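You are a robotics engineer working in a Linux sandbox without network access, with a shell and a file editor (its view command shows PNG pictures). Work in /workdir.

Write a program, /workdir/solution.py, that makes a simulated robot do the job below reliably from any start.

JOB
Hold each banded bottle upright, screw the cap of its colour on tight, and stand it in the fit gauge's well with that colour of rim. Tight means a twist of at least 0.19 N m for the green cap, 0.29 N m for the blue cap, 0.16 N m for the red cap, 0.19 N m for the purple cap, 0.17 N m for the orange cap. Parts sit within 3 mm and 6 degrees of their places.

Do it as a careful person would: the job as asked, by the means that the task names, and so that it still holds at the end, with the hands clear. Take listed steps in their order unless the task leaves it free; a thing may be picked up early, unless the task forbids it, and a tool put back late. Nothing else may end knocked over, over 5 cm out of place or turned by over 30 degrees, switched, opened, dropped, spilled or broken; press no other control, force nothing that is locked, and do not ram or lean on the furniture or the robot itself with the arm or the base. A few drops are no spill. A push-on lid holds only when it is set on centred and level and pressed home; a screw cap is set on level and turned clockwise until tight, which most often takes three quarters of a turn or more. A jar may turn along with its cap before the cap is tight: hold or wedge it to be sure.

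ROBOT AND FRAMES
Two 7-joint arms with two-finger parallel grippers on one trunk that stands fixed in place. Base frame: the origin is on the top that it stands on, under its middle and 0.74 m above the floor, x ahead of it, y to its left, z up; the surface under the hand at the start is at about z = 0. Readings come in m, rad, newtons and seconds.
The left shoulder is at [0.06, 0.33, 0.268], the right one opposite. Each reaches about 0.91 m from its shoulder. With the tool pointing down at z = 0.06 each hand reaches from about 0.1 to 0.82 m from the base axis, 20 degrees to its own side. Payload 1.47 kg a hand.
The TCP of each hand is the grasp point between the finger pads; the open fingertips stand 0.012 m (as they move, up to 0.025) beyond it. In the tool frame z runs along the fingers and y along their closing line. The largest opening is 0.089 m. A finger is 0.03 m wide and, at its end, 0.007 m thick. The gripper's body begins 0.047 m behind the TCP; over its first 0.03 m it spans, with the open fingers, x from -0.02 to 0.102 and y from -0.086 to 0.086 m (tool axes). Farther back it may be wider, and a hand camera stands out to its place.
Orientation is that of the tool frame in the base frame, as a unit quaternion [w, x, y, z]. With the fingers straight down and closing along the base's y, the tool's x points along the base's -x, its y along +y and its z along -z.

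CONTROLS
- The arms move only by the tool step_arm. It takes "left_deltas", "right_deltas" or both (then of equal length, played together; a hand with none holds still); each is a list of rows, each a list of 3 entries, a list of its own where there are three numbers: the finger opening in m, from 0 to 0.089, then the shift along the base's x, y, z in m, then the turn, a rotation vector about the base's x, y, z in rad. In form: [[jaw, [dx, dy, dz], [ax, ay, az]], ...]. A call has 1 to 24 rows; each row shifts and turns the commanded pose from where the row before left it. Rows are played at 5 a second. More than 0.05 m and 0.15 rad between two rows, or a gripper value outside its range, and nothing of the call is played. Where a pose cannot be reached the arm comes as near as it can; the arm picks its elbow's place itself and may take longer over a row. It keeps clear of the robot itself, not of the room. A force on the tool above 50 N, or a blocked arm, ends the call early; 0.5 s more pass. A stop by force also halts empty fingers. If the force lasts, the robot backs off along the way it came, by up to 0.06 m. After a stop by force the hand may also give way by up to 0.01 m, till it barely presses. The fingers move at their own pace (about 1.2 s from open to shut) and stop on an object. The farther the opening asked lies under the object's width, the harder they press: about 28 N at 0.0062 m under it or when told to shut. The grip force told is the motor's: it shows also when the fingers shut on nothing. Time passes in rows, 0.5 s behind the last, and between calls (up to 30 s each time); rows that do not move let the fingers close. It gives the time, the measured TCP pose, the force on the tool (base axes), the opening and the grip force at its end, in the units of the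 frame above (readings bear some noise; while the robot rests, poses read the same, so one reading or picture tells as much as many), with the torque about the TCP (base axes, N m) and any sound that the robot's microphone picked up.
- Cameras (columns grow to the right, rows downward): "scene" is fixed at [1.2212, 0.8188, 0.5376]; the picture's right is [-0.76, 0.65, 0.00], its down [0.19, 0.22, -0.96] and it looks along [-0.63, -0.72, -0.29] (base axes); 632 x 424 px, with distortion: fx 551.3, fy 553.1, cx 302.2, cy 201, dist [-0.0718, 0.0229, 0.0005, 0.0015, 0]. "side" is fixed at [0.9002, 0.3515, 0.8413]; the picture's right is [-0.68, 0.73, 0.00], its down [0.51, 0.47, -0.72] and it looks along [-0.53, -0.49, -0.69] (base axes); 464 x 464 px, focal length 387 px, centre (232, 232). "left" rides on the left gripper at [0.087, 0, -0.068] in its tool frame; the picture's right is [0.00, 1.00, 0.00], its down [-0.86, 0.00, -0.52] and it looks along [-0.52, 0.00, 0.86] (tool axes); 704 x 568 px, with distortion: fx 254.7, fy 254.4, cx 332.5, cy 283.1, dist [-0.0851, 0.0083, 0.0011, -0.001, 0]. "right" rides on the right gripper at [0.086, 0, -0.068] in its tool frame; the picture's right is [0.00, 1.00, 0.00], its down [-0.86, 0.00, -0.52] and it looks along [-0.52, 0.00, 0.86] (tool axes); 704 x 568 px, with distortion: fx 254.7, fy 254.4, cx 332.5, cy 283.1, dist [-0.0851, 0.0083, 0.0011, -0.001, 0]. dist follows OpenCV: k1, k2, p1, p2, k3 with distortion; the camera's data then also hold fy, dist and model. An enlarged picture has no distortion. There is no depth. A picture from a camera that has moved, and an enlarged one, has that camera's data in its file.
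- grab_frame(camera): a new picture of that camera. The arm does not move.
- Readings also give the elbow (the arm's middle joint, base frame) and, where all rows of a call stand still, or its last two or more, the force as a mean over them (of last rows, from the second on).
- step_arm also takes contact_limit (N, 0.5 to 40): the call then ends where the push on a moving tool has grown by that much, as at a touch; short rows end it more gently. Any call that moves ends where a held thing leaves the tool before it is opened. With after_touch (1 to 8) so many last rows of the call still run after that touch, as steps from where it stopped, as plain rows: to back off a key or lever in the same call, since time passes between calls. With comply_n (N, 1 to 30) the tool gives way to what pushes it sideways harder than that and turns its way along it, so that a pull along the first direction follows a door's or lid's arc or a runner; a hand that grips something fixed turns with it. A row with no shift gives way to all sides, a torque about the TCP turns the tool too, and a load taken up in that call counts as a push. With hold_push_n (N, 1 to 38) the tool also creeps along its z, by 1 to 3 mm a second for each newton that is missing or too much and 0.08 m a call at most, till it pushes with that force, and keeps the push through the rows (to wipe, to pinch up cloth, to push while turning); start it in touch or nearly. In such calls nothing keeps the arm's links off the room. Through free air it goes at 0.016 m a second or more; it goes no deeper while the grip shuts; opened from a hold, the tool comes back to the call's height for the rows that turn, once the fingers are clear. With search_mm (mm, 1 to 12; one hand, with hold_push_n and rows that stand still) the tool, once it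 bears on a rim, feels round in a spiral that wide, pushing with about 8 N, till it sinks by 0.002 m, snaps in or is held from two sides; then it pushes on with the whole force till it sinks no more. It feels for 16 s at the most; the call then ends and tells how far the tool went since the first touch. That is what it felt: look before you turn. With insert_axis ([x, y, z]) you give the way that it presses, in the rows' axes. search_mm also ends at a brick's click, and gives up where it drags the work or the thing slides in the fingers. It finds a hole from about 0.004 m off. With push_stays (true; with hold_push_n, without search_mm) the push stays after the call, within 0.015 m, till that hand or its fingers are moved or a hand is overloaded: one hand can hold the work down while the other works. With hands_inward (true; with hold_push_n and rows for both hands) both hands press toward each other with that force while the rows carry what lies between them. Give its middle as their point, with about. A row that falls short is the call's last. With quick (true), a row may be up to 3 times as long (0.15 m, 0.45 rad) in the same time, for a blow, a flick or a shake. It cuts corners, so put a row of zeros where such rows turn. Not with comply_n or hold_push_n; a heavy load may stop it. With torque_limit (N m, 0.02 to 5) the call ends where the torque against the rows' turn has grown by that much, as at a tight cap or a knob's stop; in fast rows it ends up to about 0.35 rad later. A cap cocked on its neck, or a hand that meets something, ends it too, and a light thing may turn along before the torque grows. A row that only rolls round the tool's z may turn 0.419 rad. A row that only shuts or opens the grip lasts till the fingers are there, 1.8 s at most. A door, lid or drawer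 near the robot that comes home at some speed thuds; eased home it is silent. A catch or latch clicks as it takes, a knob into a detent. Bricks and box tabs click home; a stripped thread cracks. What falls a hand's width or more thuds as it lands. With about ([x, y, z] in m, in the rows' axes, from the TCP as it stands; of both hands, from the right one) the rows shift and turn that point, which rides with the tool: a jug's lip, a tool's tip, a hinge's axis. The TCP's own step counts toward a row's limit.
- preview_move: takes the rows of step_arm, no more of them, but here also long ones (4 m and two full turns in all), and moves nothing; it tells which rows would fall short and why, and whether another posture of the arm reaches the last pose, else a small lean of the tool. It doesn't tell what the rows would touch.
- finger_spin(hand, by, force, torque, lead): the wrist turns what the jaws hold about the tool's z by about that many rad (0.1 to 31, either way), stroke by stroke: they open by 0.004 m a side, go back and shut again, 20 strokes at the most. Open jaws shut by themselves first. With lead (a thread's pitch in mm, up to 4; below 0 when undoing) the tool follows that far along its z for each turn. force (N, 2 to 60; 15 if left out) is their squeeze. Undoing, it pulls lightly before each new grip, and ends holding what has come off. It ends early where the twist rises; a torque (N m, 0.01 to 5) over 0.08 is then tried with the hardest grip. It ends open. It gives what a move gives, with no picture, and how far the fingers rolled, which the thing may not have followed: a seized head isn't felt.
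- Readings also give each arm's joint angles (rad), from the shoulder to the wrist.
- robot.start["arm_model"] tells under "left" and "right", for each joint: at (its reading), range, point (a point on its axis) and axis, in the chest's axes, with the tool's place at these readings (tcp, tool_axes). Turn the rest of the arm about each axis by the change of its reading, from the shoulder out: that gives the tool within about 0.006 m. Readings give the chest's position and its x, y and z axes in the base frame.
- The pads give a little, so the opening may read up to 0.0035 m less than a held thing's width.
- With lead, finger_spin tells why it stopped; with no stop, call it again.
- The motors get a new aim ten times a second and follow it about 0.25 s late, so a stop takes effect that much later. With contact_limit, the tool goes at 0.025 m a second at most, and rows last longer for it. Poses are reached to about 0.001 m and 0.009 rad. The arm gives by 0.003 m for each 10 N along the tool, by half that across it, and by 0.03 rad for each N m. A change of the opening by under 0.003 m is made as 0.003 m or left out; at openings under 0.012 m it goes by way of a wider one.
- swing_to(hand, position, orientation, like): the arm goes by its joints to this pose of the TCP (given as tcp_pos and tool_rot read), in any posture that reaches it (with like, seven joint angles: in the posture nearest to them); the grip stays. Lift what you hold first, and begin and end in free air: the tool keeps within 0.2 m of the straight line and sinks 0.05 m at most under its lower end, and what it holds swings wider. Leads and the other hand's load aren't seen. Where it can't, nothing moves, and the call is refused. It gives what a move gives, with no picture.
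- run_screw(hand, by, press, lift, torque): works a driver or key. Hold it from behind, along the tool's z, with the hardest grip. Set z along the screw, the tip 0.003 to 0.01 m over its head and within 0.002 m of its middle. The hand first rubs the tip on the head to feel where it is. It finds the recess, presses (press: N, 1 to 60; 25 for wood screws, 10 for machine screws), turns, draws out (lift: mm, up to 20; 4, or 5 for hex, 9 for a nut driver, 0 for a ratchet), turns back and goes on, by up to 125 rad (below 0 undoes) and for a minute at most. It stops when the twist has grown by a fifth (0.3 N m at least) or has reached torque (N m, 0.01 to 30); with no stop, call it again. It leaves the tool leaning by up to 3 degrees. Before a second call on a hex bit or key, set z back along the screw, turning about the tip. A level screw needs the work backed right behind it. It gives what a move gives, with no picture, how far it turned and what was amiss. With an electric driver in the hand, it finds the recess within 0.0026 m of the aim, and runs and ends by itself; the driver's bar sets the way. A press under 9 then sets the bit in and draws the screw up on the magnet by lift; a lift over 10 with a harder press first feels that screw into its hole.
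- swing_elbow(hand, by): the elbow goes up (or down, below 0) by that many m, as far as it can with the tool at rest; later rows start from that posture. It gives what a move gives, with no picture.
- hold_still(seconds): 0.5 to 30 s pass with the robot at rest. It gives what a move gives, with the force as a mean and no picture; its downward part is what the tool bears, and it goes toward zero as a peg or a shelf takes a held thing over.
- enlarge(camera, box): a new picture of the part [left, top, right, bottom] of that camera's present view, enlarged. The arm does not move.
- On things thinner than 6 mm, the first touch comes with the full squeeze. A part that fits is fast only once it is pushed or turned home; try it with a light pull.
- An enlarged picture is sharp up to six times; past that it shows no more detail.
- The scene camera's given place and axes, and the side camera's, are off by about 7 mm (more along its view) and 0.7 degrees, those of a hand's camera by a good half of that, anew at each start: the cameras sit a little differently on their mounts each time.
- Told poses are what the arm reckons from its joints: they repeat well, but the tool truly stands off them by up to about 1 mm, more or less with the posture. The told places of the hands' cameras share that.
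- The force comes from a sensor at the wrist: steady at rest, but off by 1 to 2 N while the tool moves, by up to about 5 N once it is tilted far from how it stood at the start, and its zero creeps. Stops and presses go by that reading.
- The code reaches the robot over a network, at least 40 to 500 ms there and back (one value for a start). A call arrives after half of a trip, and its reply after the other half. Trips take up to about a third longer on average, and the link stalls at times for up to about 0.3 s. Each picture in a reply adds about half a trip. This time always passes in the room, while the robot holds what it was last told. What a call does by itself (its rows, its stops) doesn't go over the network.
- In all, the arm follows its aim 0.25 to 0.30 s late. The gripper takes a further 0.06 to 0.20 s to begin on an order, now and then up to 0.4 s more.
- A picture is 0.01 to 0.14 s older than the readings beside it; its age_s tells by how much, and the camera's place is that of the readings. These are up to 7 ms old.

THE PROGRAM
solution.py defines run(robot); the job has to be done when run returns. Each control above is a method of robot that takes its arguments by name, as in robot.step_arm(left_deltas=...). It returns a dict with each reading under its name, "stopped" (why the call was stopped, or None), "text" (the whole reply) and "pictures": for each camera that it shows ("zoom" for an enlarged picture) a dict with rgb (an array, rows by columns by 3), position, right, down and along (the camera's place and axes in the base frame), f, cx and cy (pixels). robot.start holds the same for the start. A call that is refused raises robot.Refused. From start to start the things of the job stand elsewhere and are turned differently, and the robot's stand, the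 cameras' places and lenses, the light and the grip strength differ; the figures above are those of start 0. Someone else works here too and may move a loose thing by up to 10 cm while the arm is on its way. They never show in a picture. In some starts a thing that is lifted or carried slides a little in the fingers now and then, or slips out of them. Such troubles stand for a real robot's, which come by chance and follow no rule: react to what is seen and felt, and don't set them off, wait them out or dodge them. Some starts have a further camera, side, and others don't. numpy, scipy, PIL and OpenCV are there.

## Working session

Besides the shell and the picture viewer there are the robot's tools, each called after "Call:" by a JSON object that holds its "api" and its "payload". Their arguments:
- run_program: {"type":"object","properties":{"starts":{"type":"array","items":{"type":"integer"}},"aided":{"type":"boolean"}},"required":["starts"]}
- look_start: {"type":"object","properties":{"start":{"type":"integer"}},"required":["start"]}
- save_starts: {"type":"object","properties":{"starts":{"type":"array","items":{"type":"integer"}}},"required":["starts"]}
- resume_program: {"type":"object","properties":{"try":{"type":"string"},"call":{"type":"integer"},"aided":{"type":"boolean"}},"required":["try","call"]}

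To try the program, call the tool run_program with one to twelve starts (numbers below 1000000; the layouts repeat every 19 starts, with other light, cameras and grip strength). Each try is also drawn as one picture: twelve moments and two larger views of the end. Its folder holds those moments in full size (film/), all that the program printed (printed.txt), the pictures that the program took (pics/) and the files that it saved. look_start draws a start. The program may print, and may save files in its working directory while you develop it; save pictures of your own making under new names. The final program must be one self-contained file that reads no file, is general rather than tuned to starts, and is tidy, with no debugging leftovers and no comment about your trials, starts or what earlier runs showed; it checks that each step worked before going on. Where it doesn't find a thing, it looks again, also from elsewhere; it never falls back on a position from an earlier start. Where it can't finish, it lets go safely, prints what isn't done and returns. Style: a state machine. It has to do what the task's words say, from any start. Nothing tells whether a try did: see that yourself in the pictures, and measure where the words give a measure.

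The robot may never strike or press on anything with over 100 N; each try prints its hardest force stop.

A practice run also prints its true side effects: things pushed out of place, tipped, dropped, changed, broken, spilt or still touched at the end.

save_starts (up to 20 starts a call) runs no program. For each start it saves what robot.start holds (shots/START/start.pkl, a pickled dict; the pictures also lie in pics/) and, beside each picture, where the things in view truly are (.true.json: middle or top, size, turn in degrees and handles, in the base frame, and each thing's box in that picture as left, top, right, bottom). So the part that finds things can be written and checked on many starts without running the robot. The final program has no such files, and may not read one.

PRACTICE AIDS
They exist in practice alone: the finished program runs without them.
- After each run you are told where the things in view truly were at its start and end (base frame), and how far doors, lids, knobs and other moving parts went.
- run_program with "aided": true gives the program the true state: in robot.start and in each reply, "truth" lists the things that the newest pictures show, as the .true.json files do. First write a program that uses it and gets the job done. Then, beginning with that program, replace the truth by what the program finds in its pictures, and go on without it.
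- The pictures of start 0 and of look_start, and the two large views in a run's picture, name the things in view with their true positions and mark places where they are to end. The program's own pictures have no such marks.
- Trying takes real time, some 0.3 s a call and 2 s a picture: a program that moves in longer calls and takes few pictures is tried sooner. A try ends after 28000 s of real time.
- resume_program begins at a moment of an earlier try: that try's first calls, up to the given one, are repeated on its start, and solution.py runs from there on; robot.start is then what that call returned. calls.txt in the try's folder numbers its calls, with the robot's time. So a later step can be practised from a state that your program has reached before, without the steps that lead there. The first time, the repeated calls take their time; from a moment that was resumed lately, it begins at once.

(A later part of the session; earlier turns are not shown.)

```bash
cd /workdir && cat src/p1_geom.py src/p2_arm.py
```

```text
"""Caps five banded bottles and stands each in its well of the fit gauge.

The right hand looks, carries and screws; the left hand is the vise. Job is the state machine.
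All places come from the pictures of this run; the constants are sizes of the parts and the robot.
"""
from collections import Counter
from contextlib import suppress
from dataclasses import dataclass
from enum import Enum, auto

import cv2
import numpy as np
from scipy.optimize import least_squares
from scipy.spatial.transform import Rotation


@dataclass(frozen=True)
class Kind:
    hue: float      # degrees
    spread: float   # how far the hue may be off
    pale: float     # least saturation
    radius: float   # of the bottle's body
    height: float   # of the bottle without its cap
    band: float     # height of the band's middle
    tight: float    # twist asked for, N m
    well: tuple     # middle of its well in the gauge's own axes


KINDS = {
    "green": Kind(128, 42, 0.22, 0.0235, 0.122, 0.0648, 0.19, (-0.088, -0.038)),
    "blue": Kind(220, 24, 0.28, 0.0250, 0.138, 0.0785, 0.29, (0.0, -0.038)),
    "red": Kind(357, 16, 0.36, 0.0265, 0.150, 0.0880, 0.16, (0.088, -0.038)),
    "purple": Kind(286, 40, 0.20, 0.0280, 0.158, 0.0946, 0.19, (-0.044, 0.038)),
    "orange": Kind(25, 11, 0.48, 0.0290, 0.162, 0.0980, 0.17, (0.044, 0.038)),
}
CAP_RADIUS, CAP_HEIGHT, CAP_SEAT = 0.021, 0.018, 0.016   # a tight cap's edge is CAP_SEAT under the mouth
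NECK_RADIUS, SHOULDER_DEPTH, BAND_WIDTH = 0.017, 0.036, 0.027
TRAY_FLOOR, TALLEST = 0.004, 0.19
GAUGE_HALF, WELL_FLOOR, RIM_TOP, RIM_WIDTH = (0.135, 0.082), 0.014, 0.054, 0.007

UP = np.array([0.0, 0.0, 1.0])
CAMERA_IN_TOOL = np.array([0.086, 0.0, -0.068])
BACKWARD, SIDEWAYS = np.array([[-1.0, -1.0, 0.0], [1.0, -1.0, 0.0]]) / np.sqrt(2)   # across and along the table
BACK_LIMIT = 0.44                       # room behind the robot
WIDE, NARROW = 0.086, 0.054             # jaw openings: for a bottle's body, for a neck or a cap
MAST = np.array([(0, 0, 0.02, 0.055), (0.03, 0, 0.09, 0.04), (-0.03, 0, 0.09, 0.04), (-0.08, 0, 0.09, 0.04)]
                + [(0.03 - 0.22 * z, 0, z, 0.028) for z in np.arange(0.14, 0.8, 0.04)])


class Trouble(Exception):
    """A step did not go as it should."""


class Refusal(Trouble):
    """The robot would not make a move."""


def norm(v):
    return float(np.linalg.norm(v))


def wrap(angle):
    return (angle + np.pi) % (2 * np.pi) - np.pi


def rotation(vector):
    return cv2.Rodrigues(np.asarray(vector, float))[0]


def rotation_vector(matrix):
    return Rotation.from_matrix(matrix).as_rotvec()


def heading_vector(heading):
    return np.array([np.cos(heading), np.sin(heading), 0.0])


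def heading_of(vector):
    return float(np.arctan2(vector[1], vector[0]))


def at_height(point, z):
    return np.array([point[0], point[1], z], float)


def tool_axes(heading, tilt=0.0):
    """Fingers down, then tilted towards `heading`; the camera is on that side and the jaws close across it."""
    return rotation(UP * heading) @ rotation([0, -tilt, 0]) @ np.diag([1.0, -1.0, -1.0])


def stance(axes):
    """Heading and tilt of the tool, as tool_axes takes them."""
    heading = heading_of(axes[:, 1]) + np.pi / 2
    return heading, float(np.arctan2(axes[:, 2] @ heading_vector(heading), -axes[2, 2]))


def fingertip(opening):
    """How far the fingertips stand beyond the TCP."""
    return float(np.interp(opening, [0, 0.04, 0.05, 0.089], [0.025, 0.023, 0.022, 0.012]))


def hand_balls(opening):
    """The gripper as balls (x, y, z, radius) in tool axes."""
    tip, half = fingertip(opening), opening / 2
    balls = [(0, 0, -0.075, 0.028), (0, 0, -0.15, 0.044), (0.092, 0, -0.081, 0.021), (0.062, 0, -0.115, 0.022)]
    for side in (-1, 1):
        for x in (-0.008, 0.008):
            balls += [(x, side * (half + 0.005), tip - 0.006, 0.007), (x, side * (half + 0.007), tip - 0.022, 0.008)]
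        balls += [(0, side * (half + 0.014), tip - 0.044, 0.016), (0, side * (0.036 + 0.72 * half), tip - 0.074, 0.02),
                  (0, side * 0.028, -0.075, 0.027), (0, side * 0.016, -0.11, 0.038),
                  (-0.036, side * 0.014, -0.102, 0.022)]
    return np.array(balls)


def placed(balls, position, axes):
    return np.column_stack([balls[:, :3] @ axes.T + position, balls[:, 3]])


def gap_between(balls, others):
    spans = np.linalg.norm(balls[:, None, :3] - others[None, :, :3], axis=2)
    return float((spans - balls[:, None, 3] - others[None, :, 3]).min())


def gap_to_posts(balls, posts):
    """Least gap between balls and upright cylinders (x, y, radius, top)."""
    if not len(posts):
        return 1.0
    out = np.linalg.norm(balls[:, None, :2] - posts[None, :, :2], axis=2) - posts[None, :, 2]
    over = balls[:, None, 2] - posts[None, :, 3]
    spans = np.hypot(np.maximum(out, 0), np.maximum(over, 0)) + np.minimum(np.maximum(out, over), 0)
    return float((spans - balls[:, None, 3]).min())


class Chain:
    """Kinematics and bulk of one arm."""

    STRETCHED = 0.6     # the elbow's angle under which the arm is too straight to work

    def __init__(self, start, name):
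        model, chest = start["arm_model"][name], np.array(start["chest axes"]).T
        origin = np.array(start["chest position"])
        self.zero, self.limits = np.array(model["at"]), np.array(model["range"])
        self.points = np.array(model["point"]) @ chest.T + origin
        self.axes = np.array(model["axis"]) @ chest.T
        self.axes /= np.linalg.norm(self.axes, axis=1)[:, None]
        self.tcp, self.tool = chest @ model["tcp"] + origin, chest @ np.array(model["tool_axes"]).T
        self.mirror = 1 if name == "right" else -1
        self.shoulder = self.points[1]

    def forward(self, joints):
        """TCP, tool axes, and each joint's point and axis."""
        turn, shift, points, axes = np.eye(3), np.zeros(3), [], []
        for point, axis, angle in zip(self.points, self.axes, joints - self.zero):
            points.append(turn @ point + shift)
            axes.append(turn @ axis)
            step = rotation(axes[-1] * angle)
            turn, shift = step @ turn, step @ (shift - points[-1]) + points[-1]
        return turn @ self.tcp + shift, turn @ self.tool, np.array(points), np.array(axes)

    def inverse(self, position, axes, seed, pinned=None):
        """Joints near `seed` that reach the pose, with one of them left as it is; None if there are none."""
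        joints, free = np.array(seed, float), [i for i in range(7) if i != pinned]
        for _ in range(50):
            tcp, tool, points, turn_axes = self.forward(joints)
            error = np.r_[position - tcp, 0.3 * rotation_vector(axes @ tool.T)]
            if norm(error) < 2e-4:
                return joints if joints[3] > self.STRETCHED else None
            jacobian = np.vstack([np.cross(turn_axes, tcp - points).T, 0.3 * turn_axes.T])[:, free]
            step = jacobian.T @ np.linalg.solve(jacobian @ jacobian.T + 1e-4 * np.eye(6), error)
            joints[free] += step * min(1.0, 0.4 / np.abs(step).max())
            joints = np.clip(joints, self.limits[:, 0] + 0.08, self.limits[:, 1] - 0.08)
        return None

    def links(self, joints):
        """The arm without its gripper as balls, from the base outwards."""
        _, tool, points, axes = self.forward(joints)
        shoulder, elbow, wrist, flange = points[[1, 3, 5, 6]]
        _, side, upper, hinge, fore, cross, _ = axes * self.mirror
        balls = []
        for first, last, radius, count in (
                (shoulder - 0.25 * UP, shoulder, 0.05, 6),
                (shoulder + 0.065 * side, shoulder + 0.055 * side + 0.1 * upper, 0.052, 3),
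                (shoulder + 0.14 * upper + 0.02 * side, shoulder + 0.25 * upper, 0.048, 3),
                (elbow, elbow - 0.065 * hinge, 0.05, 2),
                (wrist - 0.29 * fore - 0.045 * hinge, wrist - 0.21 * fore, 0.047, 3),
                (wrist - 0.16 * fore - 0.03 * cross, wrist - 0.11 * fore - 0.055 * cross, 0.042, 2),
                (wrist - 0.06 * fore - 0.02 * cross, wrist, 0.047, 2),
                (flange - 0.097 * tool[:, 2], flange, 0.044, 3)):
            balls += [(*(first + (last - first) * t), radius) for t in np.linspace(0, 1, count)]
        return np.array(balls)

    def hand(self, joints, opening):
        return placed(hand_balls(opening), *self.forward(joints)[:2])


class Link:
    """The robot, with its newest readings."""

    def __init__(self, robot):
        self.robot, self.readings = robot, robot.start

    def call(self, control, **arguments):
        try:
            reply = getattr(self.robot, control)(**arguments)
        except self.robot.Refused as refusal:
            raise Refusal(f"{control} was refused: {refusal}") from refusal
        if "right_tcp_pos" in reply:
            self.readings = reply
        return reply


class Arm:
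    """One arm: its readings and its plain moves."""

    def __init__(self, link, name):
        self.link, self.name = link, name
        self.chain = Chain(link.robot.start, name)
        self.opening = min(0.089, self.gap)

    def reading(self, what):
        return np.array(self.link.readings[f"{self.name}_{what}"], float)

    position = property(lambda self: self.reading("tcp_pos"))
    joints = property(lambda self: self.reading("joint angles"))
    force = property(lambda self: self.reading("wrist_force"))
    gap = property(lambda self: float(self.reading("finger_gap")))
    twist = property(lambda self: float(self.reading("wrist_torque")[2]))

    @property
    def axes(self):
        return Rotation.from_quat(np.roll(self.reading("tool_rot"), -1)).as_matrix()

    def bearing(self, point):
        return heading_of(point - self.chain.shoulder)

    def holds(self):
        return self.opening == 0 and self.gap > 0.02

    def grips(self, radius):
        return self.holds() and abs(self.gap + 0.0005 - 2 * radius) < 0.0035

    def step(self, shift=(0, 0, 0), turn=(0, 0, 0), pace=0.03, turn_pace=0.12, **options):
        """Shifts and turns the tool in even rows; returns why it stopped early, or None."""
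        count = max(1, int(np.ceil(max(norm(shift) / pace, norm(turn) / turn_pace))))
        row = [self.opening, (np.array(shift) / count).tolist(), (np.array(turn) / count).tolist()]
        for done in range(0, count, 24):
            rows = {f"{self.name}_deltas": [row] * min(24, count - done)}
            stopped = self.link.call("step_arm", **rows, **options)["stopped"]
            if stopped:
                return stopped
        return None

    def set_jaws(self, opening):
        self.opening = opening
        self.step()

    def glide(self, position, axes=None, within=0.003, **options):
        """Goes straight to a pose and checks that it got there."""
        axes = self.axes if axes is None else axes
        for _ in range(3):
            stopped = self.step(position - self.position, rotation_vector(axes @ self.axes.T), **options)
            if stopped:
                raise Trouble(f"the {self.name} arm {stopped}")
            if norm(position - self.position) < within:
                return
        if norm(position - self.position) > within + 0.002:
            raise Trouble(f"the {self.name} arm falls short of {position.round(3)}")

    def creep(self, position, axes):
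        """Glides so that a touch stops it."""
        self.glide(position, axes, contact_limit=8)

    def lower(self, depth, force):
        """Goes down until it touches; returns whether it did."""
        goal = self.position - depth * UP
        stopped = self.step(-depth * UP, pace=0.0025, contact_limit=force)
        if not stopped and norm(goal - self.position) > 0.004:
            raise Trouble(f"the {self.name} arm falls short of {goal.round(3)}")
        return stopped is not None

    def wiggle_in(self, width):
        """Feels round in a spiral that many mm wide for the hole that the held thing has missed."""
        rows = {f"{self.name}_deltas": [[self.opening, [0, 0, 0], [0, 0, 0]]] * 4}
        self.link.call("step_arm", **rows, hold_push_n=5, search_mm=width, insert_axis=[0, 0, -1])

    def rise(self, height):
        self.glide(self.position + height * UP, within=0.006)

    def swing(self, goal, stride=0.9):
        """Goes by its joints to a posture, in stages short enough to keep to the planned way."""
        first = self.joints
        stages = int(np.ceil(np.abs(goal - first)[:6].max() / stride + 1e-6))
        for stage in range(1, stages + 1):
            joints = first + (goal - first) * stage / stages
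            position, axes, points, _ = self.chain.forward(joints)
            orientation = np.roll(Rotation.from_matrix(axes).as_quat(), 1)
            stopped = self.link.call("swing_to", hand=self.name, position=position.tolist(),
                                     orientation=orientation.tolist(), like=joints.tolist())["stopped"]
            if stopped or np.abs(self.chain.forward(self.joints)[2] - points).max() > 0.09:
                raise Trouble(f"the {self.name} arm did not swing as planned ({stopped})")
```

```bash
cd /workdir && cat src/p3_vision.py
```

```text
def ramp(values, low, high):
    return np.clip((values - low) / (high - low), 0.0, 1.0)


def sample(image, pixels):
    """Image values at fractional pixels, which may come in any shape (..., 2)."""
    flat = pixels.reshape(-1, 2).astype(np.float32)
    padded = np.resize(flat, (len(flat) // 1024 + 1, 1024, 2))
    values = cv2.remap(image, padded, None, cv2.INTER_LINEAR, borderMode=cv2.BORDER_CONSTANT)
    return values.reshape(-1, *image.shape[2:])[:len(flat)].reshape(*pixels.shape[:-1], *image.shape[2:])


def grid(middle, half, pitch):
    """Points on a level square round `middle`."""
    steps = np.arange(-round(half / pitch), round(half / pitch) + 1) * pitch
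    return middle + np.stack(np.broadcast_arrays(steps[:, None], steps[None, :], 0.0), axis=-1)


class View:
    """A picture with its camera. `mount` is the shared estimate of the camera's shift and turn on the hand."""

    def __init__(self, picture, mount):
        self.rgb = picture["rgb"].astype(np.float32) / 255
        self.hsv = cv2.cvtColor(cv2.GaussianBlur(self.rgb, (0, 0), 0.7), cv2.COLOR_RGB2HSV)
        self.told_position = np.array(picture["position"], float)
        self.told_axes = np.array([picture["right"], picture["down"], picture["along"]], float).T
        self.focal = np.array([picture["f"], picture.get("fy", picture["f"])])
        self.centre = np.array([picture["cx"], picture["cy"]])
        self.dist = picture.get("dist", np.zeros(5))
        self.mount, self.masks = mount, {}

    @property
    def position(self):
        return self.told_position + self.told_axes @ self.mount[:3]

    def project(self, points, mount=None):
        mount = self.mount if mount is None else mount
        local = ((points - self.told_position) @ self.told_axes - mount[:3]) @ rotation(mount[3:])
        depth = np.maximum(local[..., 2], 1e-6)
        x, y = np.clip(local[..., 0] / depth, -3, 3), np.clip(local[..., 1] / depth, -3, 3)
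        k1, k2, p1, p2, k3 = self.dist
        r2 = np.minimum(x * x + y * y, 5.0)
        gain = 1 + k1 * r2 + k2 * r2 ** 2 + k3 * r2 ** 3
        return np.stack([x * gain + 2 * p1 * x * y + p2 * (r2 + 2 * x * x),
                         y * gain + 2 * p2 * x * y + p1 * (r2 + 2 * y * y)], axis=-1) * self.focal + self.centre

    def mask(self, colour):
        """How surely each pixel has that colour, from 0 to 1."""
        if colour not in self.masks:
            hue, saturation, value = cv2.split(self.hsv)
            kind, pale = KINDS[colour], KINDS[colour].pale
            if colour == "orange":      # it has the wood's hue, so it must be well deeper than the wood
                wood = saturation[(np.abs(hue - 33) < 13) & (np.abs(saturation - 0.35) < 0.2) & (value > 0.25)]
                pale = np.clip(np.percentile(np.append(wood, pale), 90) + 0.1, pale, 0.6)
            off = np.abs((hue - kind.hue + 180) % 360 - 180)
            self.masks[colour] = (ramp(off, kind.spread + 3, kind.spread - 3) * ramp(value, 0.05, 0.11)
                                  * ramp(saturation, pale - 0.06, pale + 0.06)).astype(np.float32)
        return self.masks[colour]


def arc(radius, z, first=-180, last=180, count=24):
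    """Points round an upright axis; angle 0 is towards the camera."""
    angles = np.radians(first + (last - first) * (np.arange(count) + 0.5) / count)
    return np.column_stack([radius * np.cos(angles), radius * np.sin(angles), np.full(count, z)])


def facing(view, feet, template):
    """A template set at each foot and turned to face the camera."""
    towards = view.position[:2] - feet[..., :2]
    angle = np.arctan2(towards[..., 1], towards[..., 0])[..., None]
    x, y, z = template.T
    turned = np.broadcast_arrays(np.cos(angle) * x - np.sin(angle) * y, np.sin(angle) * x + np.cos(angle) * y, z)
    return feet[..., None, :] + np.stack(turned, axis=-1)


class Shape:
    """A round coloured part: points that show its colour, points that do not, and its outline.

    All are given from its foot. An edge is (points on it, the same points a little further off the colour).
    """

    def __init__(self, colour, inside, outside, edges):
        self.colour, self.inside, self.outside = colour, np.vstack(inside), np.vstack(outside)
        self.edge, self.beyond = (np.vstack(part) for part in zip(*edges))
        self.height = float(self.inside[:, 2].mean())

    def score(self, view, feet):
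        """How well the part would explain the picture at each foot, up to 1."""
        mask = view.mask(self.colour)
        near = cv2.dilate(mask, np.ones((7, 7), np.uint8))
        likely = sample(near, view.project(facing(view, feet, self.inside[::len(self.inside) // 4]))).mean(-1) > 0.3
        scores = np.zeros(feet.shape[:-1])
        inside, outside = (sample(mask, view.project(facing(view, feet[likely], points))).mean(-1)
                           for points in (self.inside, self.outside))
        scores[likely] = inside - outside
        return scores

    def search(self, view, foot, half):
        """Best-scoring foot near the given one, and its score."""
        for span, pitch in ((half, 0.003), (0.004, 0.001)):
            feet = grid(foot, span, pitch)
            scores = cv2.GaussianBlur(self.score(view, feet), (0, 0), 0.002 / pitch * 0.6)
            foot = feet.reshape(-1, 3)[scores.argmax()]
        return foot, float(self.score(view, foot[None])[0])

    def fit(self, view, foot):
        """Moves the foot, level, till the outline lies on the picture's edges; also gives the share that does."""
        steps, mask, share = np.arange(-3, 3.1, 0.5), view.mask(self.colour), 0.0
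        for _ in range(4):
            points = facing(view, foot, self.edge)
            pixels = view.project(points)
            along = view.project(points + 0.001 * np.cross(UP, points - foot) / CAP_RADIUS) - pixels
            normals = along[:, ::-1] * [1, -1] / np.linalg.norm(along, axis=1)[:, None]
            normals *= np.sign((normals * (view.project(facing(view, foot, self.beyond)) - pixels)).sum(1))[:, None]
            across = pixels[:, None] + steps[None, :, None] * normals[:, None]
            coloured = sample(mask, across)
            change = np.linalg.norm(np.diff(sample(view.rgb, across), axis=1), axis=2)
            weights = change ** 3 + 1e-12
            offsets = weights @ (steps[:-1] + 0.25) / weights.sum(1)
            good = (coloured[:, :3].mean(1) - coloured[:, -2:].mean(1) > 0.4) & (change.sum(1) > 0.08)
            if good.sum() < 10:
                return foot, 0.0
            slopes = [((view.project(points + 0.001 * axis) - pixels) * normals).sum(1) for axis in np.eye(3)[:2]]
            design, offsets = np.column_stack([*slopes, np.ones(len(points))])[good], offsets[good]
            solution = np.zeros(3)
            for _ in range(4):
                weighted = design.T / (1 + ((offsets - design @ solution) / 0.6) ** 2)
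                solution = np.linalg.solve(weighted @ design + np.diag([0.05, 0.05, 4.0]), weighted @ offsets)
            foot = foot + 0.001 * np.array([*solution[:2], 0.0])
            share = float((np.abs(offsets - design @ solution) < 0.9).sum() / len(points))
        return foot, share

    def locate(self, view, foot, half=0.012, least=0.4):
        """Its foot near the given one, or None if the picture does not show it clearly there."""
        foot, score = self.search(view, foot, half)
        if score < least:
            return None
        foot, share = self.fit(view, foot)
        return foot if share > (0.3 if score > 0.85 else 0.45) else None


def cap_shape(colour):
    radius, top = CAP_RADIUS, CAP_HEIGHT
    return Shape(colour, [arc(radius - 0.004, top, count=16), arc(radius / 3, top, count=4)],
                 [arc(radius + 0.005, 0, -90, 90, 10), arc(radius + 0.005, top, 90, 270, 10)],
                 [(arc(radius, 0, -80, 80), arc(radius + 0.001, 0, -80, 80)),
                  (arc(radius, top, 90, 270), arc(radius + 0.001, top, 90, 270))])


def rim_shape(colour):
    inner, top = KINDS[colour].radius + 0.0015, RIM_TOP - WELL_FLOOR
    outer, low = inner + RIM_WIDTH, top - 0.004
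    return Shape(colour, [arc((inner + outer) / 2, top - 0.001)],
                 [arc(outer + 0.004, low, -90, 90, 8), arc(outer + 0.004, top, 90, 270, 8),
                  arc(inner - 0.005, low, count=16)],
                 [(arc(outer, low, -80, 80), arc(outer + 0.001, low, -80, 80)),
                  (arc(outer, top, 90, 270), arc(outer + 0.001, top, 90, 270)),
                  (arc(inner, low, 90, 270), arc(inner - 0.001, low, 90, 270))])


def band_shape(colour):
    radius = KINDS[colour].radius
    low, high = KINDS[colour].band + np.array([-0.5, 0.5]) * BAND_WIDTH
    beside = [(0, side * (radius + 0.006), z) for side in (-1, 1) for z in np.linspace(low, high, 4)]
    return Shape(colour, [arc(radius, z, -80, 80, 9) for z in np.linspace(low + 0.004, high - 0.004, 4)],
                 [arc(radius, low - 0.007, -70, 70, 8), arc(radius, high + 0.007, -45, 45, 5), beside],
                 [(arc(radius, low, -85, 85, 36), arc(radius, low - 0.001, -85, 85, 36)),
                  (arc(radius, high, -55, 55, 16), arc(radius, high + 0.001, -55, 55, 16))])


CAPS, RIMS, BANDS = ({colour: make(colour) for colour in KINDS} for make in (cap_shape, rim_shape, band_shape))
RING_COLOURS = [colour for colour in KINDS if colour != "blue"]   # the blue rim is lost against the blue plate
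TABLE_PITCH = 0.004
TABLE_GRID = grid(np.array([0.45, -0.2, 0.0]), 0.6, TABLE_PITCH)


def evidence(shape, views, z, decoys=()):
    """Score of a shape all over the table: its best view, helped by its second best.

    A view does not count for places far from it, nor for those behind a decoy, another thing of that colour.
    """
    feet, scores = TABLE_GRID + z * UP, [np.zeros(TABLE_GRID.shape[:2])]
    for view in views:
        rays = feet + shape.height * UP - view.position
        spans = np.linalg.norm(rays, axis=-1)
        clear = [np.linalg.norm(np.cross(rays, decoy - view.position), axis=-1) > 0.035 * spans for decoy in decoys]
        scores.append(shape.score(view, feet) * np.all([spans < 0.7, *clear], axis=0))
    second, best = np.sort(scores, axis=0)[-2:]
    return best + 0.5 * np.maximum(second, 0)


def wells_at(middle, heading):
    middle, turn = at_height(middle, WELL_FLOOR), rotation(heading * UP)
    return {colour: middle + turn @ [*kind.well, 0] for colour, kind in KINDS.items()}


def gauge_pose(wells):
    """Middle and heading of the gauge whose wells best fit the given ones (two or more)."""
    model = np.array([complex(*KINDS[colour].well) for colour in wells])
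    seen = np.array([complex(*well[:2]) for well in wells.values()])
    heading = np.angle(((seen - seen.mean()) * np.conj(model - model.mean())).sum())
    middle = seen.mean() - np.exp(1j * heading) * model.mean()
    return np.array([middle.real, middle.imag, 0.0]), float(heading)


def outside_box(points, middle, heading, half):
    """Level distance from points to a rectangle."""
    local = np.abs(((points - middle) @ rotation(heading * UP))[..., :2]) - half
    return np.linalg.norm(np.maximum(local, 0), axis=-1)


def gauge_marks(filled):
    """What shows where each well is, its rim or its bottle's cap, and how far over the well's floor."""
    marks = {colour: (RIMS[colour], 0.0) for colour in RING_COLOURS}
    return marks | {colour: (CAPS[colour], KINDS[colour].height - CAP_SEAT) for colour in filled}


def sight_wells(views, wells, filled):
    """Measured places of the wells whose marks show near the given ones."""
    seen = {}
    for colour, (shape, lift) in gauge_marks(filled).items():
        feet = [shape.locate(view, wells[colour] + lift * UP) for view in views
                if norm((wells[colour] - view.position)[:2]) < 0.36]
        feet = [foot for foot in feet if foot is not None]
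        if feet:
            seen[colour] = np.median(feet, axis=0) - lift * UP
    return seen


def find_gauge(views, filled):
    """The wells' rough places from the pattern of their marks, or None."""
    maps = {colour: cv2.dilate(evidence(shape, views, WELL_FLOOR + lift), np.ones((3, 3)))
            for colour, (shape, lift) in gauge_marks(filled).items()}
    best, wells = 1.2, None
    for heading in np.radians(np.arange(0, 360, 3)):
        offsets = wells_at(np.zeros(3), heading)
        total = sum(np.roll(chart, -np.round(offsets[colour][:2] / TABLE_PITCH).astype(int), (0, 1))
                    for colour, chart in maps.items())
        if total.max() > best:
            best, wells = total.max(), wells_at(TABLE_GRID.reshape(-1, 3)[total.argmax()], heading)
    return wells


def measure_gauge(views, filled):
    """The wells' exact places, or None unless two marks or more agree on them."""
    rough = find_gauge(views, filled)
    seen = {} if rough is None else sight_wells(views, rough, filled)
    if len(seen) < 2:
        return None
    wells = wells_at(*gauge_pose(seen))
    return wells if np.median([norm(seen[colour] - wells[colour]) for colour in seen]) < 0.003 else None


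def find_loose(shape, views, z, allowed, decoys=()):
    """The rough foot of a cap or a bottle on the allowed part of the table, or None."""
    scores = evidence(shape, views, z, decoys) * allowed
    return TABLE_GRID.reshape(-1, 3)[scores.argmax()] + z * UP if scores.max() > 0.5 else None


def span_to(points):
    """Level distance from each place on the table to the nearest of the points."""
    return np.min([np.linalg.norm((TABLE_GRID - point)[..., :2], axis=-1) for point in points], axis=0)


def value_at(chart, point):
    return float(chart.flat[span_to([point]).argmin()])


def bare_room(views, wells):
    """How far each place is from anything but bare wood and the gauge. The median of the views takes out glare."""
    warmth = []
    for view in views:
        pixels, (rows, columns, _) = view.project(TABLE_GRID), view.rgb.shape
        red, _, blue = np.moveaxis(sample(view.rgb, pixels), -1, 0)
        shown = (pixels > 2).all(-1) & (pixels < [columns - 3, 0.55 * rows]).all(-1)
        shown &= np.linalg.norm(TABLE_GRID - view.position, axis=-1) < 0.55
        warmth.append(np.ma.array((red - blue) / (red + blue + 0.02), mask=~shown))
    warmth = np.ma.median(np.ma.stack(warmth), axis=0).filled(-1).astype(np.float32)
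    off_gauge = outside_box(TABLE_GRID, *gauge_pose(wells), GAUGE_HALF)
    wood = np.percentile(warmth[(off_gauge > 0.01) & (off_gauge < 0.05) & (warmth > -1)], 60)
    covered = ((np.abs(cv2.medianBlur(warmth, 3) - wood - 0.03) > 0.1) & (off_gauge > 0)).astype(np.uint8)
    solid = cv2.morphologyEx(covered, cv2.MORPH_OPEN, np.ones((5, 5), np.uint8))
    covered = np.where(off_gauge < 0.015, solid, covered)
    return (cv2.distanceTransform(1 - covered, cv2.DIST_L2, 5) - 0.5) * TABLE_PITCH


def calibrate(views, marks):
    """Finds how the camera sits on the hand from marks (shape, rough foot) seen in many views."""
    mount, feet = views[0].mount, np.array([foot for _, foot in marks])
    lifts = np.array([shape.height * UP for shape, _ in marks])
    for half in (0.024, 0.006):
        sightings = []
        for view in views:
            found = {i: shape.locate(view, feet[i], half) for i, (shape, _) in enumerate(marks)
                     if norm(feet[i] - view.position) < 0.5}
            seen = [i for i in found if found[i] is not None]
            if seen:
                sightings.append((view, seen, view.project(np.array([found[i] for i in seen]) + lifts[seen])))
        if sum(len(seen) for _, seen, _ in sightings) < 3 * len(marks):
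            raise Trouble("too few marks were seen to calibrate the camera")

        def misfit(values):
            points = feet + lifts + np.pad(values[6:].reshape(-1, 2), ((0, 0), (0, 1)))
            errors = [(view.project(points[seen], values[:6]) - pixels).ravel() for view, seen, pixels in sightings]
            return np.concatenate([*errors, values[:3] / 0.02, values[3:6] / 0.025, values[6:] / 0.2])

        guess = np.r_[mount, np.zeros(2 * len(marks))]
        result = least_squares(misfit, guess, loss="soft_l1", f_scale=0.4, x_scale=0.001)
        mount[:] = result.x[:6]
        feet[:, :2] += result.x[6:].reshape(-1, 2)
```

```bash
cd /workdir && cat src/p4_plan.py
```

```text
class World:
    """Where things are believed to be."""

    def __init__(self):
        self.bottles = {}       # colour: middle of the foot
        self.caps = {}          # colour: middle of the underside, where it last lay loose
        self.wells = {}         # colour: middle of the floor
        self.room = None        # for each place on the table, the radius of bare wood round it
        self.capped = set()     # colours whose cap is on its bottle
        self.stowed = set()     # colours whose bottle is in its well

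    def place_gauge(self, wells):
        self.wells = wells
        self.bottles.update({colour: wells[colour] for colour in self.stowed})

    def loose_caps(self):
        return {colour: foot for colour, foot in self.caps.items() if colour not in self.capped}

    def loose_bottles(self):
        return {colour: foot for colour, foot in self.bottles.items() if colour not in self.stowed}

    def off_gauge(self):
        return outside_box(TABLE_GRID, *gauge_pose(self.wells), GAUGE_HALF)

    def footing(self, point):
        """The point on what is under it: a well's floor, a tray or the table."""
        if value_at(self.off_gauge(), point) == 0:
            return at_height(point, WELL_FLOOR)
        return at_height(point, 0.0 if value_at(self.room, point) > 0.01 else TRAY_FLOOR)

    def posts(self, *without):
        """What stands on the table, but for the things at some places, as upright cylinders (x, y, radius, top)."""
        posts = [(*well[:2], KINDS[colour].radius + 0.011, RIM_TOP) for colour, well in self.wells.items()]
        posts += [(*cap[:2], CAP_RADIUS, cap[2] + CAP_HEIGHT) for cap in self.loose_caps().values()]
        posts += [post for colour, foot in self.bottles.items() for post in bottle_posts(colour, foot)]
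        return np.array([post for post in posts if all(norm(post[:2] - place[:2]) > 0.01 for place in without)])


def bottle_posts(colour, foot):
    top = foot[2] + KINDS[colour].height
    return [(*foot[:2], KINDS[colour].radius, top - SHOULDER_DEPTH + 0.008), (*foot[:2], CAP_RADIUS, top + 0.005)]


def bottle_balls(colour, foot):
    kind = KINDS[colour]
    rim = [(*(foot + heading_vector(a) * (kind.radius - 0.008) + 0.008 * UP), 0.009) for a in np.arange(6) * np.pi / 3]
    return np.array(rim + [(*(foot + z * UP), kind.radius) for z in np.arange(0.03, kind.height - 0.04, 0.02)])


def neck_grip(mouth, heading, tilt):
    """Pose that puts the pads on a bottle's neck, above its ring."""
    rise = 0.023 * np.cos(tilt) + 0.015 * np.sin(abs(tilt)) - 0.015
    return mouth + rise * UP - 0.01 * np.sin(tilt) * heading_vector(heading), tool_axes(heading, tilt)


def cap_grip(foot, heading, tilt):
    return neck_grip(foot + (CAP_HEIGHT + 0.001) * UP, heading, tilt)


def body_grip(stand, heading, back=0.0):
    """Pose that puts the pads round the body of a bottle on the stand, from the side, or that far back from there."""
    axes = tool_axes(heading, np.radians(87))
    return at_height(stand, 0.066) - (0.009 + back) * axes[:, 2], axes


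class Load:
    """What the right hand has just gripped, one of `things`: where its foot stood, and how it rides with the tool."""

    def __init__(self, things, colour, balls, arm):
        self.things, self.origin, self.tilt = things, things[colour], stance(arm.axes)[1]
        self.hang = (self.origin - arm.position) @ arm.axes * [1, 0, 1]
        self.balls = np.column_stack([(balls[:, :3] - self.origin) @ arm.axes + self.hang, balls[:, 3]])


class Planner:
    """Finds postures and ways that keep clear of the things, the room and the other arm."""

    MARGIN = 0.012
    VISE_TURN = 2.6     # the left arm's first joint: its shoulder housing then points away from the work
    VISE_BACK = 0.09    # how far the left hand waits from the stand

    def __init__(self, world, left, right):
        self.world, self.left, self.right = world, left, right
        self.chosen, self.shunned = [], []      # the last pose picked, and those that led to trouble

    # Clearance

    def obstacles(self, left_joints=None):
        """What the right arm has to keep off. The robot itself stops short of its own links, hence their margin."""
        joints, chain = self.left.joints if left_joints is None else left_joints, self.left.chain
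        return np.vstack([MAST, chain.links(joints) + [0, 0, 0, self.MARGIN], chain.hand(joints, WIDE)])

    def clearance(self, arm, joints, posts, balls, end):
        """Least gap round an arm whose hand and load are the balls `end`, in tool axes."""
        links, end = arm.chain.links(joints), placed(end, *arm.chain.forward(joints)[:2])
        bulk = np.vstack([links[6:], end])
        behind = BACK_LIMIT - (bulk[:, :3] @ BACKWARD + bulk[:, 3]).max()
        own = gap_between(end, links[:9]) - self.MARGIN
        return min(gap_to_posts(bulk, posts), gap_between(bulk, balls), own, behind)

    def way_is_clear(self, way, posts, balls, end):
        for first, last in zip(way, way[1:]):
            count = 3 + int(np.abs(last - first)[:6].max() / 0.04 + abs(last[6] - first[6]) / 0.25)
            if any(self.clearance(self.right, joints, posts, balls, end) < self.MARGIN / 2
                   for joints in np.linspace(first, last, count)):
                return False
        return True

    # Poses of the right hand, each as (position, axes, cost)

    def posture(self, position, axes):
        """The right arm's joints for a pose, with the elbow up."""
        bearing = self.right.bearing(position)
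        roll = np.clip(wrap(bearing - stance(axes)[0]), -2.9, 2.9)
        return self.right.chain.inverse(position, axes, [bearing, -0.1, 0, 1.5, 0, 1.2, roll], pinned=2)

    def headings(self, point, prefer=None):
        """Headings that the wrist can roll to at a point, each with its cost."""
        bearing = self.right.bearing(point)
        prefer = bearing if prefer is None else prefer
        return [(heading, 0.002 * abs(wrap(heading - prefer)))
                for heading in bearing + np.radians(np.arange(-150, 151, 15))]

    def poses(self, point, tilt=0.0, hang=(0, 0, 0), prefer=None):
        """Poses all round that put a point of the tool, `hang`, at a place."""
        return [(point - tool_axes(heading, tilt) @ hang, tool_axes(heading, tilt), cost)
                for heading, cost in self.headings(point, prefer)]

    def cap_poses(self, foot, tilts=(0, 0.35, -0.35, 0.6, -0.6)):
        """Poses all round that grip a cap; they lean only to get room."""
        return [(*cap_grip(foot, heading, tilt), cost + 0.03 * abs(tilt))
                for tilt in tilts for heading, cost in self.headings(foot)]

    def neck_poses(self, mouth):
        """Poses that take a bottle by its neck; they lean to reach far."""
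        bearing = self.right.bearing(mouth)
        return [(*neck_grip(mouth, bearing + askew, tilt), 0.01 * abs(tilt) + 0.001 * abs(askew))
                for tilt in np.radians([0, 15, 30, 40, 50, 58, -20, -35])
                for askew in ((0, 0.3, -0.3) if tilt > 0 else (0, 0.8, -0.8, 1.57, -1.57))]

    def view_poses(self, colour, foot, tried):
        """Poses that show a bottle's band aslant; those behind another bottle or near a tried one cost most."""
        band = foot + KINDS[colour].band * UP
        posts, poses = self.world.posts(foot), []
        for sight in np.radians(np.arange(0, 360, 20)):
            camera = at_height(band - 0.2 * heading_vector(sight), 0.295)
            line = np.array([(*(band + (camera - band) * t), 0.03) for t in np.linspace(0.1, 0.7, 7)])
            hidden = max(0.0, -gap_to_posts(line, posts)) + 0.05 * any(norm(camera - place) < 0.12 for place in tried)
            for heading, tilt, most in ((sight + np.pi, 0.0, 2.6), (sight, 0.95, 0.9)):
                position = camera - tool_axes(heading, tilt) @ CAMERA_IN_TOOL
                askew = abs(wrap(heading - self.right.bearing(position)))
                if askew < most:
                    poses.append((position, tool_axes(heading, tilt), hidden + 0.002 * askew))
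        return poses

    def clearest(self, poses, posts, balls, rise):
        """The pose with most room for least cost that the hand can also go up from by `rise`, or None."""
        best, best_score, end = None, -1.0, hand_balls(NARROW)
        for position, axes, cost in sorted(poses, key=lambda pose: pose[2]):
            if 0.025 - cost <= best_score:
                break
            cost += 0.02 * sum(norm(position - at) < 0.02 and norm(axes - turn) < 0.8 for at, turn in self.shunned)
            gap = 0.025
            for height in (rise, 0.0, rise / 2) if rise else (0.0,):
                joints = self.posture(position + height * UP, axes)
                gap = -1.0 if joints is None else min(gap, self.clearance(self.right, joints, posts, balls, end))
                if gap <= 0 or gap - cost <= best_score:
                    break
            else:
                best, best_score = (position, axes), gap - cost
        return best

    def best_pose(self, poses, *without, rise=0.2):
        best = self.clearest(poses, self.world.posts(*without), self.obstacles(), rise)
        if best is None:
            raise Trouble(f"there is no room for the hand at {poses[0][0].round(2)}")
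        self.chosen = [best]
        return best

    # Ways of the right hand

    @staticmethod
    def highest(position, height, solve):
        """Joints for the highest place over `position`, up to `height`, that `solve` finds joints for."""
        for z in [*np.arange(height, position[2], -0.02), position[2]]:
            joints = solve(at_height(position, z))
            if joints is not None:
                return joints
        return None

    def approach(self, position, axes, load=None):
        """Takes the right hand straight up till it is above everything, and across to over a pose."""
        arm, posts, balls = self.right, self.world.posts(*([load.origin] if load else [])), self.obstacles()
        end = np.vstack([hand_balls(arm.gap), *([load.balls] if load else [])])
        hanging = max((end[:, 3] - end[:, :3] @ turn[2]).max() for turn in (arm.axes, axes))
        for height in np.arange(TALLEST + self.MARGIN + hanging, 0.46, 0.02):
            first = self.highest(arm.position, height, lambda at: arm.chain.inverse(at, arm.axes, arm.joints))
            first = arm.joints if first is None else first
            last = self.highest(position, height, lambda at: self.posture(at, axes))
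            if last is None:
                break
            bends = ([0, -0.25, 0, 0, 0, 0.25, 0], [0, 0.1, 0, -0.35, 0, -0.45, 0]) if height > 0.33 else ()
            ways = [[first, last]] + [[first, (first + last) / 2 + bend, last] for bend in bends]
            way = next((way for way in ways if self.way_is_clear(way, posts, balls, end)), None)
            if way is None:
                continue
            rise = arm.chain.forward(first)[0][2] - arm.position[2]
            if rise > 0.005:
                arm.rise(rise)
            with suppress(Refusal):     # a higher way is tried instead
                for joints in way[1:]:
                    arm.swing(joints)
                return
        raise Trouble(f"there is no clear way to {position.round(3)}")

    def travel(self, position, axes, load=None):
        self.approach(position, axes, load)
        self.right.creep(position, axes)

    # The stand, where the left hand holds a bottle

    def vise_posture(self, position, axes):
        seed = [self.VISE_TURN, -1.0, -2.5, 1.7, 0.6, 1.6, -2.4]
        return self.left.chain.inverse(position, axes, seed, pinned=0)

    def vise_gap(self, colour, stand, heading):
        """Least room that the left arm has when it holds that bottle on the stand, or waits for it."""
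        posts = self.world.posts(self.world.bottles[colour])
        postures = [self.vise_posture(*body_grip(stand, heading, back)) for back in (0, self.VISE_BACK)]
        if any(joints is None or joints[3] < 0.75 for joints in postures):
            return -1.0
        return min(0.04, *(self.clearance(self.left, joints, posts, MAST, hand_balls(WIDE)) for joints in postures))

    def stand_suits(self, colour, stand, heading):
        """Whether the bottle has room on the stand, the hands round it, and the right hand at its cap meanwhile."""
        world, posts = self.world, self.world.posts(self.world.bottles[colour])
        mouth = stand + KINDS[colour].height * UP
        if self.posture(at_height(stand, 0.26), tool_axes(self.right.bearing(stand))) is None:
            return False
        turning = [placed(hand_balls(NARROW), mouth + 0.007 * UP, tool_axes(a)) for a in np.arange(12) * np.pi / 6]
        if (value_at(np.minimum(world.room, world.off_gauge()), stand) <= 0.022
                or self.vise_gap(colour, stand, heading) <= 0
                or gap_to_posts(np.vstack([*turning, bottle_balls(colour, stand)]), posts) <= 0):
            return False
        if colour in world.capped:
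            return True
        posts = np.vstack([world.posts(world.bottles[colour], world.caps[colour]), bottle_posts(colour, stand)])
        balls = self.obstacles(self.vise_posture(*body_grip(stand, heading)))
        return self.clearest(self.cap_poses(world.caps[colour]), posts, balls, 0.2) is not None

    def choose_stand(self, colour):
        """The roomiest bare place that suits, best between the caps and the gauge, and the left hand's heading."""
        world, wells, along = self.world, list(self.world.wells.values()), TABLE_GRID @ SIDEWAYS
        left, right = [self.left.chain.shoulder], [self.right.chain.shoulder]
        caps = [*world.loose_caps().values()] or left
        others = [foot for other, foot in world.loose_bottles().items() if other != colour] or right
        ends = [np.mean(things, axis=0) @ SIDEWAYS for things in (caps, wells)]
        room = np.minimum(world.room, world.off_gauge())
        margin = np.min([room - 0.029, span_to(wells) - 0.095, span_to(caps) - 0.085, span_to(others) - 0.15,
                         -TABLE_GRID @ BACKWARD - 0.23, along - ends[0], ends[1] - along + 0.035,
                         0.63 - span_to(right), 0.64 - span_to(left)], axis=0)
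        margin[room < 0.024] = -1.0
        while margin.max() > -0.05:
            stand = TABLE_GRID.reshape(-1, 3)[margin.argmax()]
            heading = max(np.radians([-135, -125, -145, -115, -155, -105, -165, -95]),
                          key=lambda heading: round(self.vise_gap(colour, stand, heading), 3))
            if self.stand_suits(colour, stand, heading):
                return stand, heading
            margin[span_to([stand]) < 0.025] = -1.0
        raise Trouble("there is no bare place to cap the bottle on")
```

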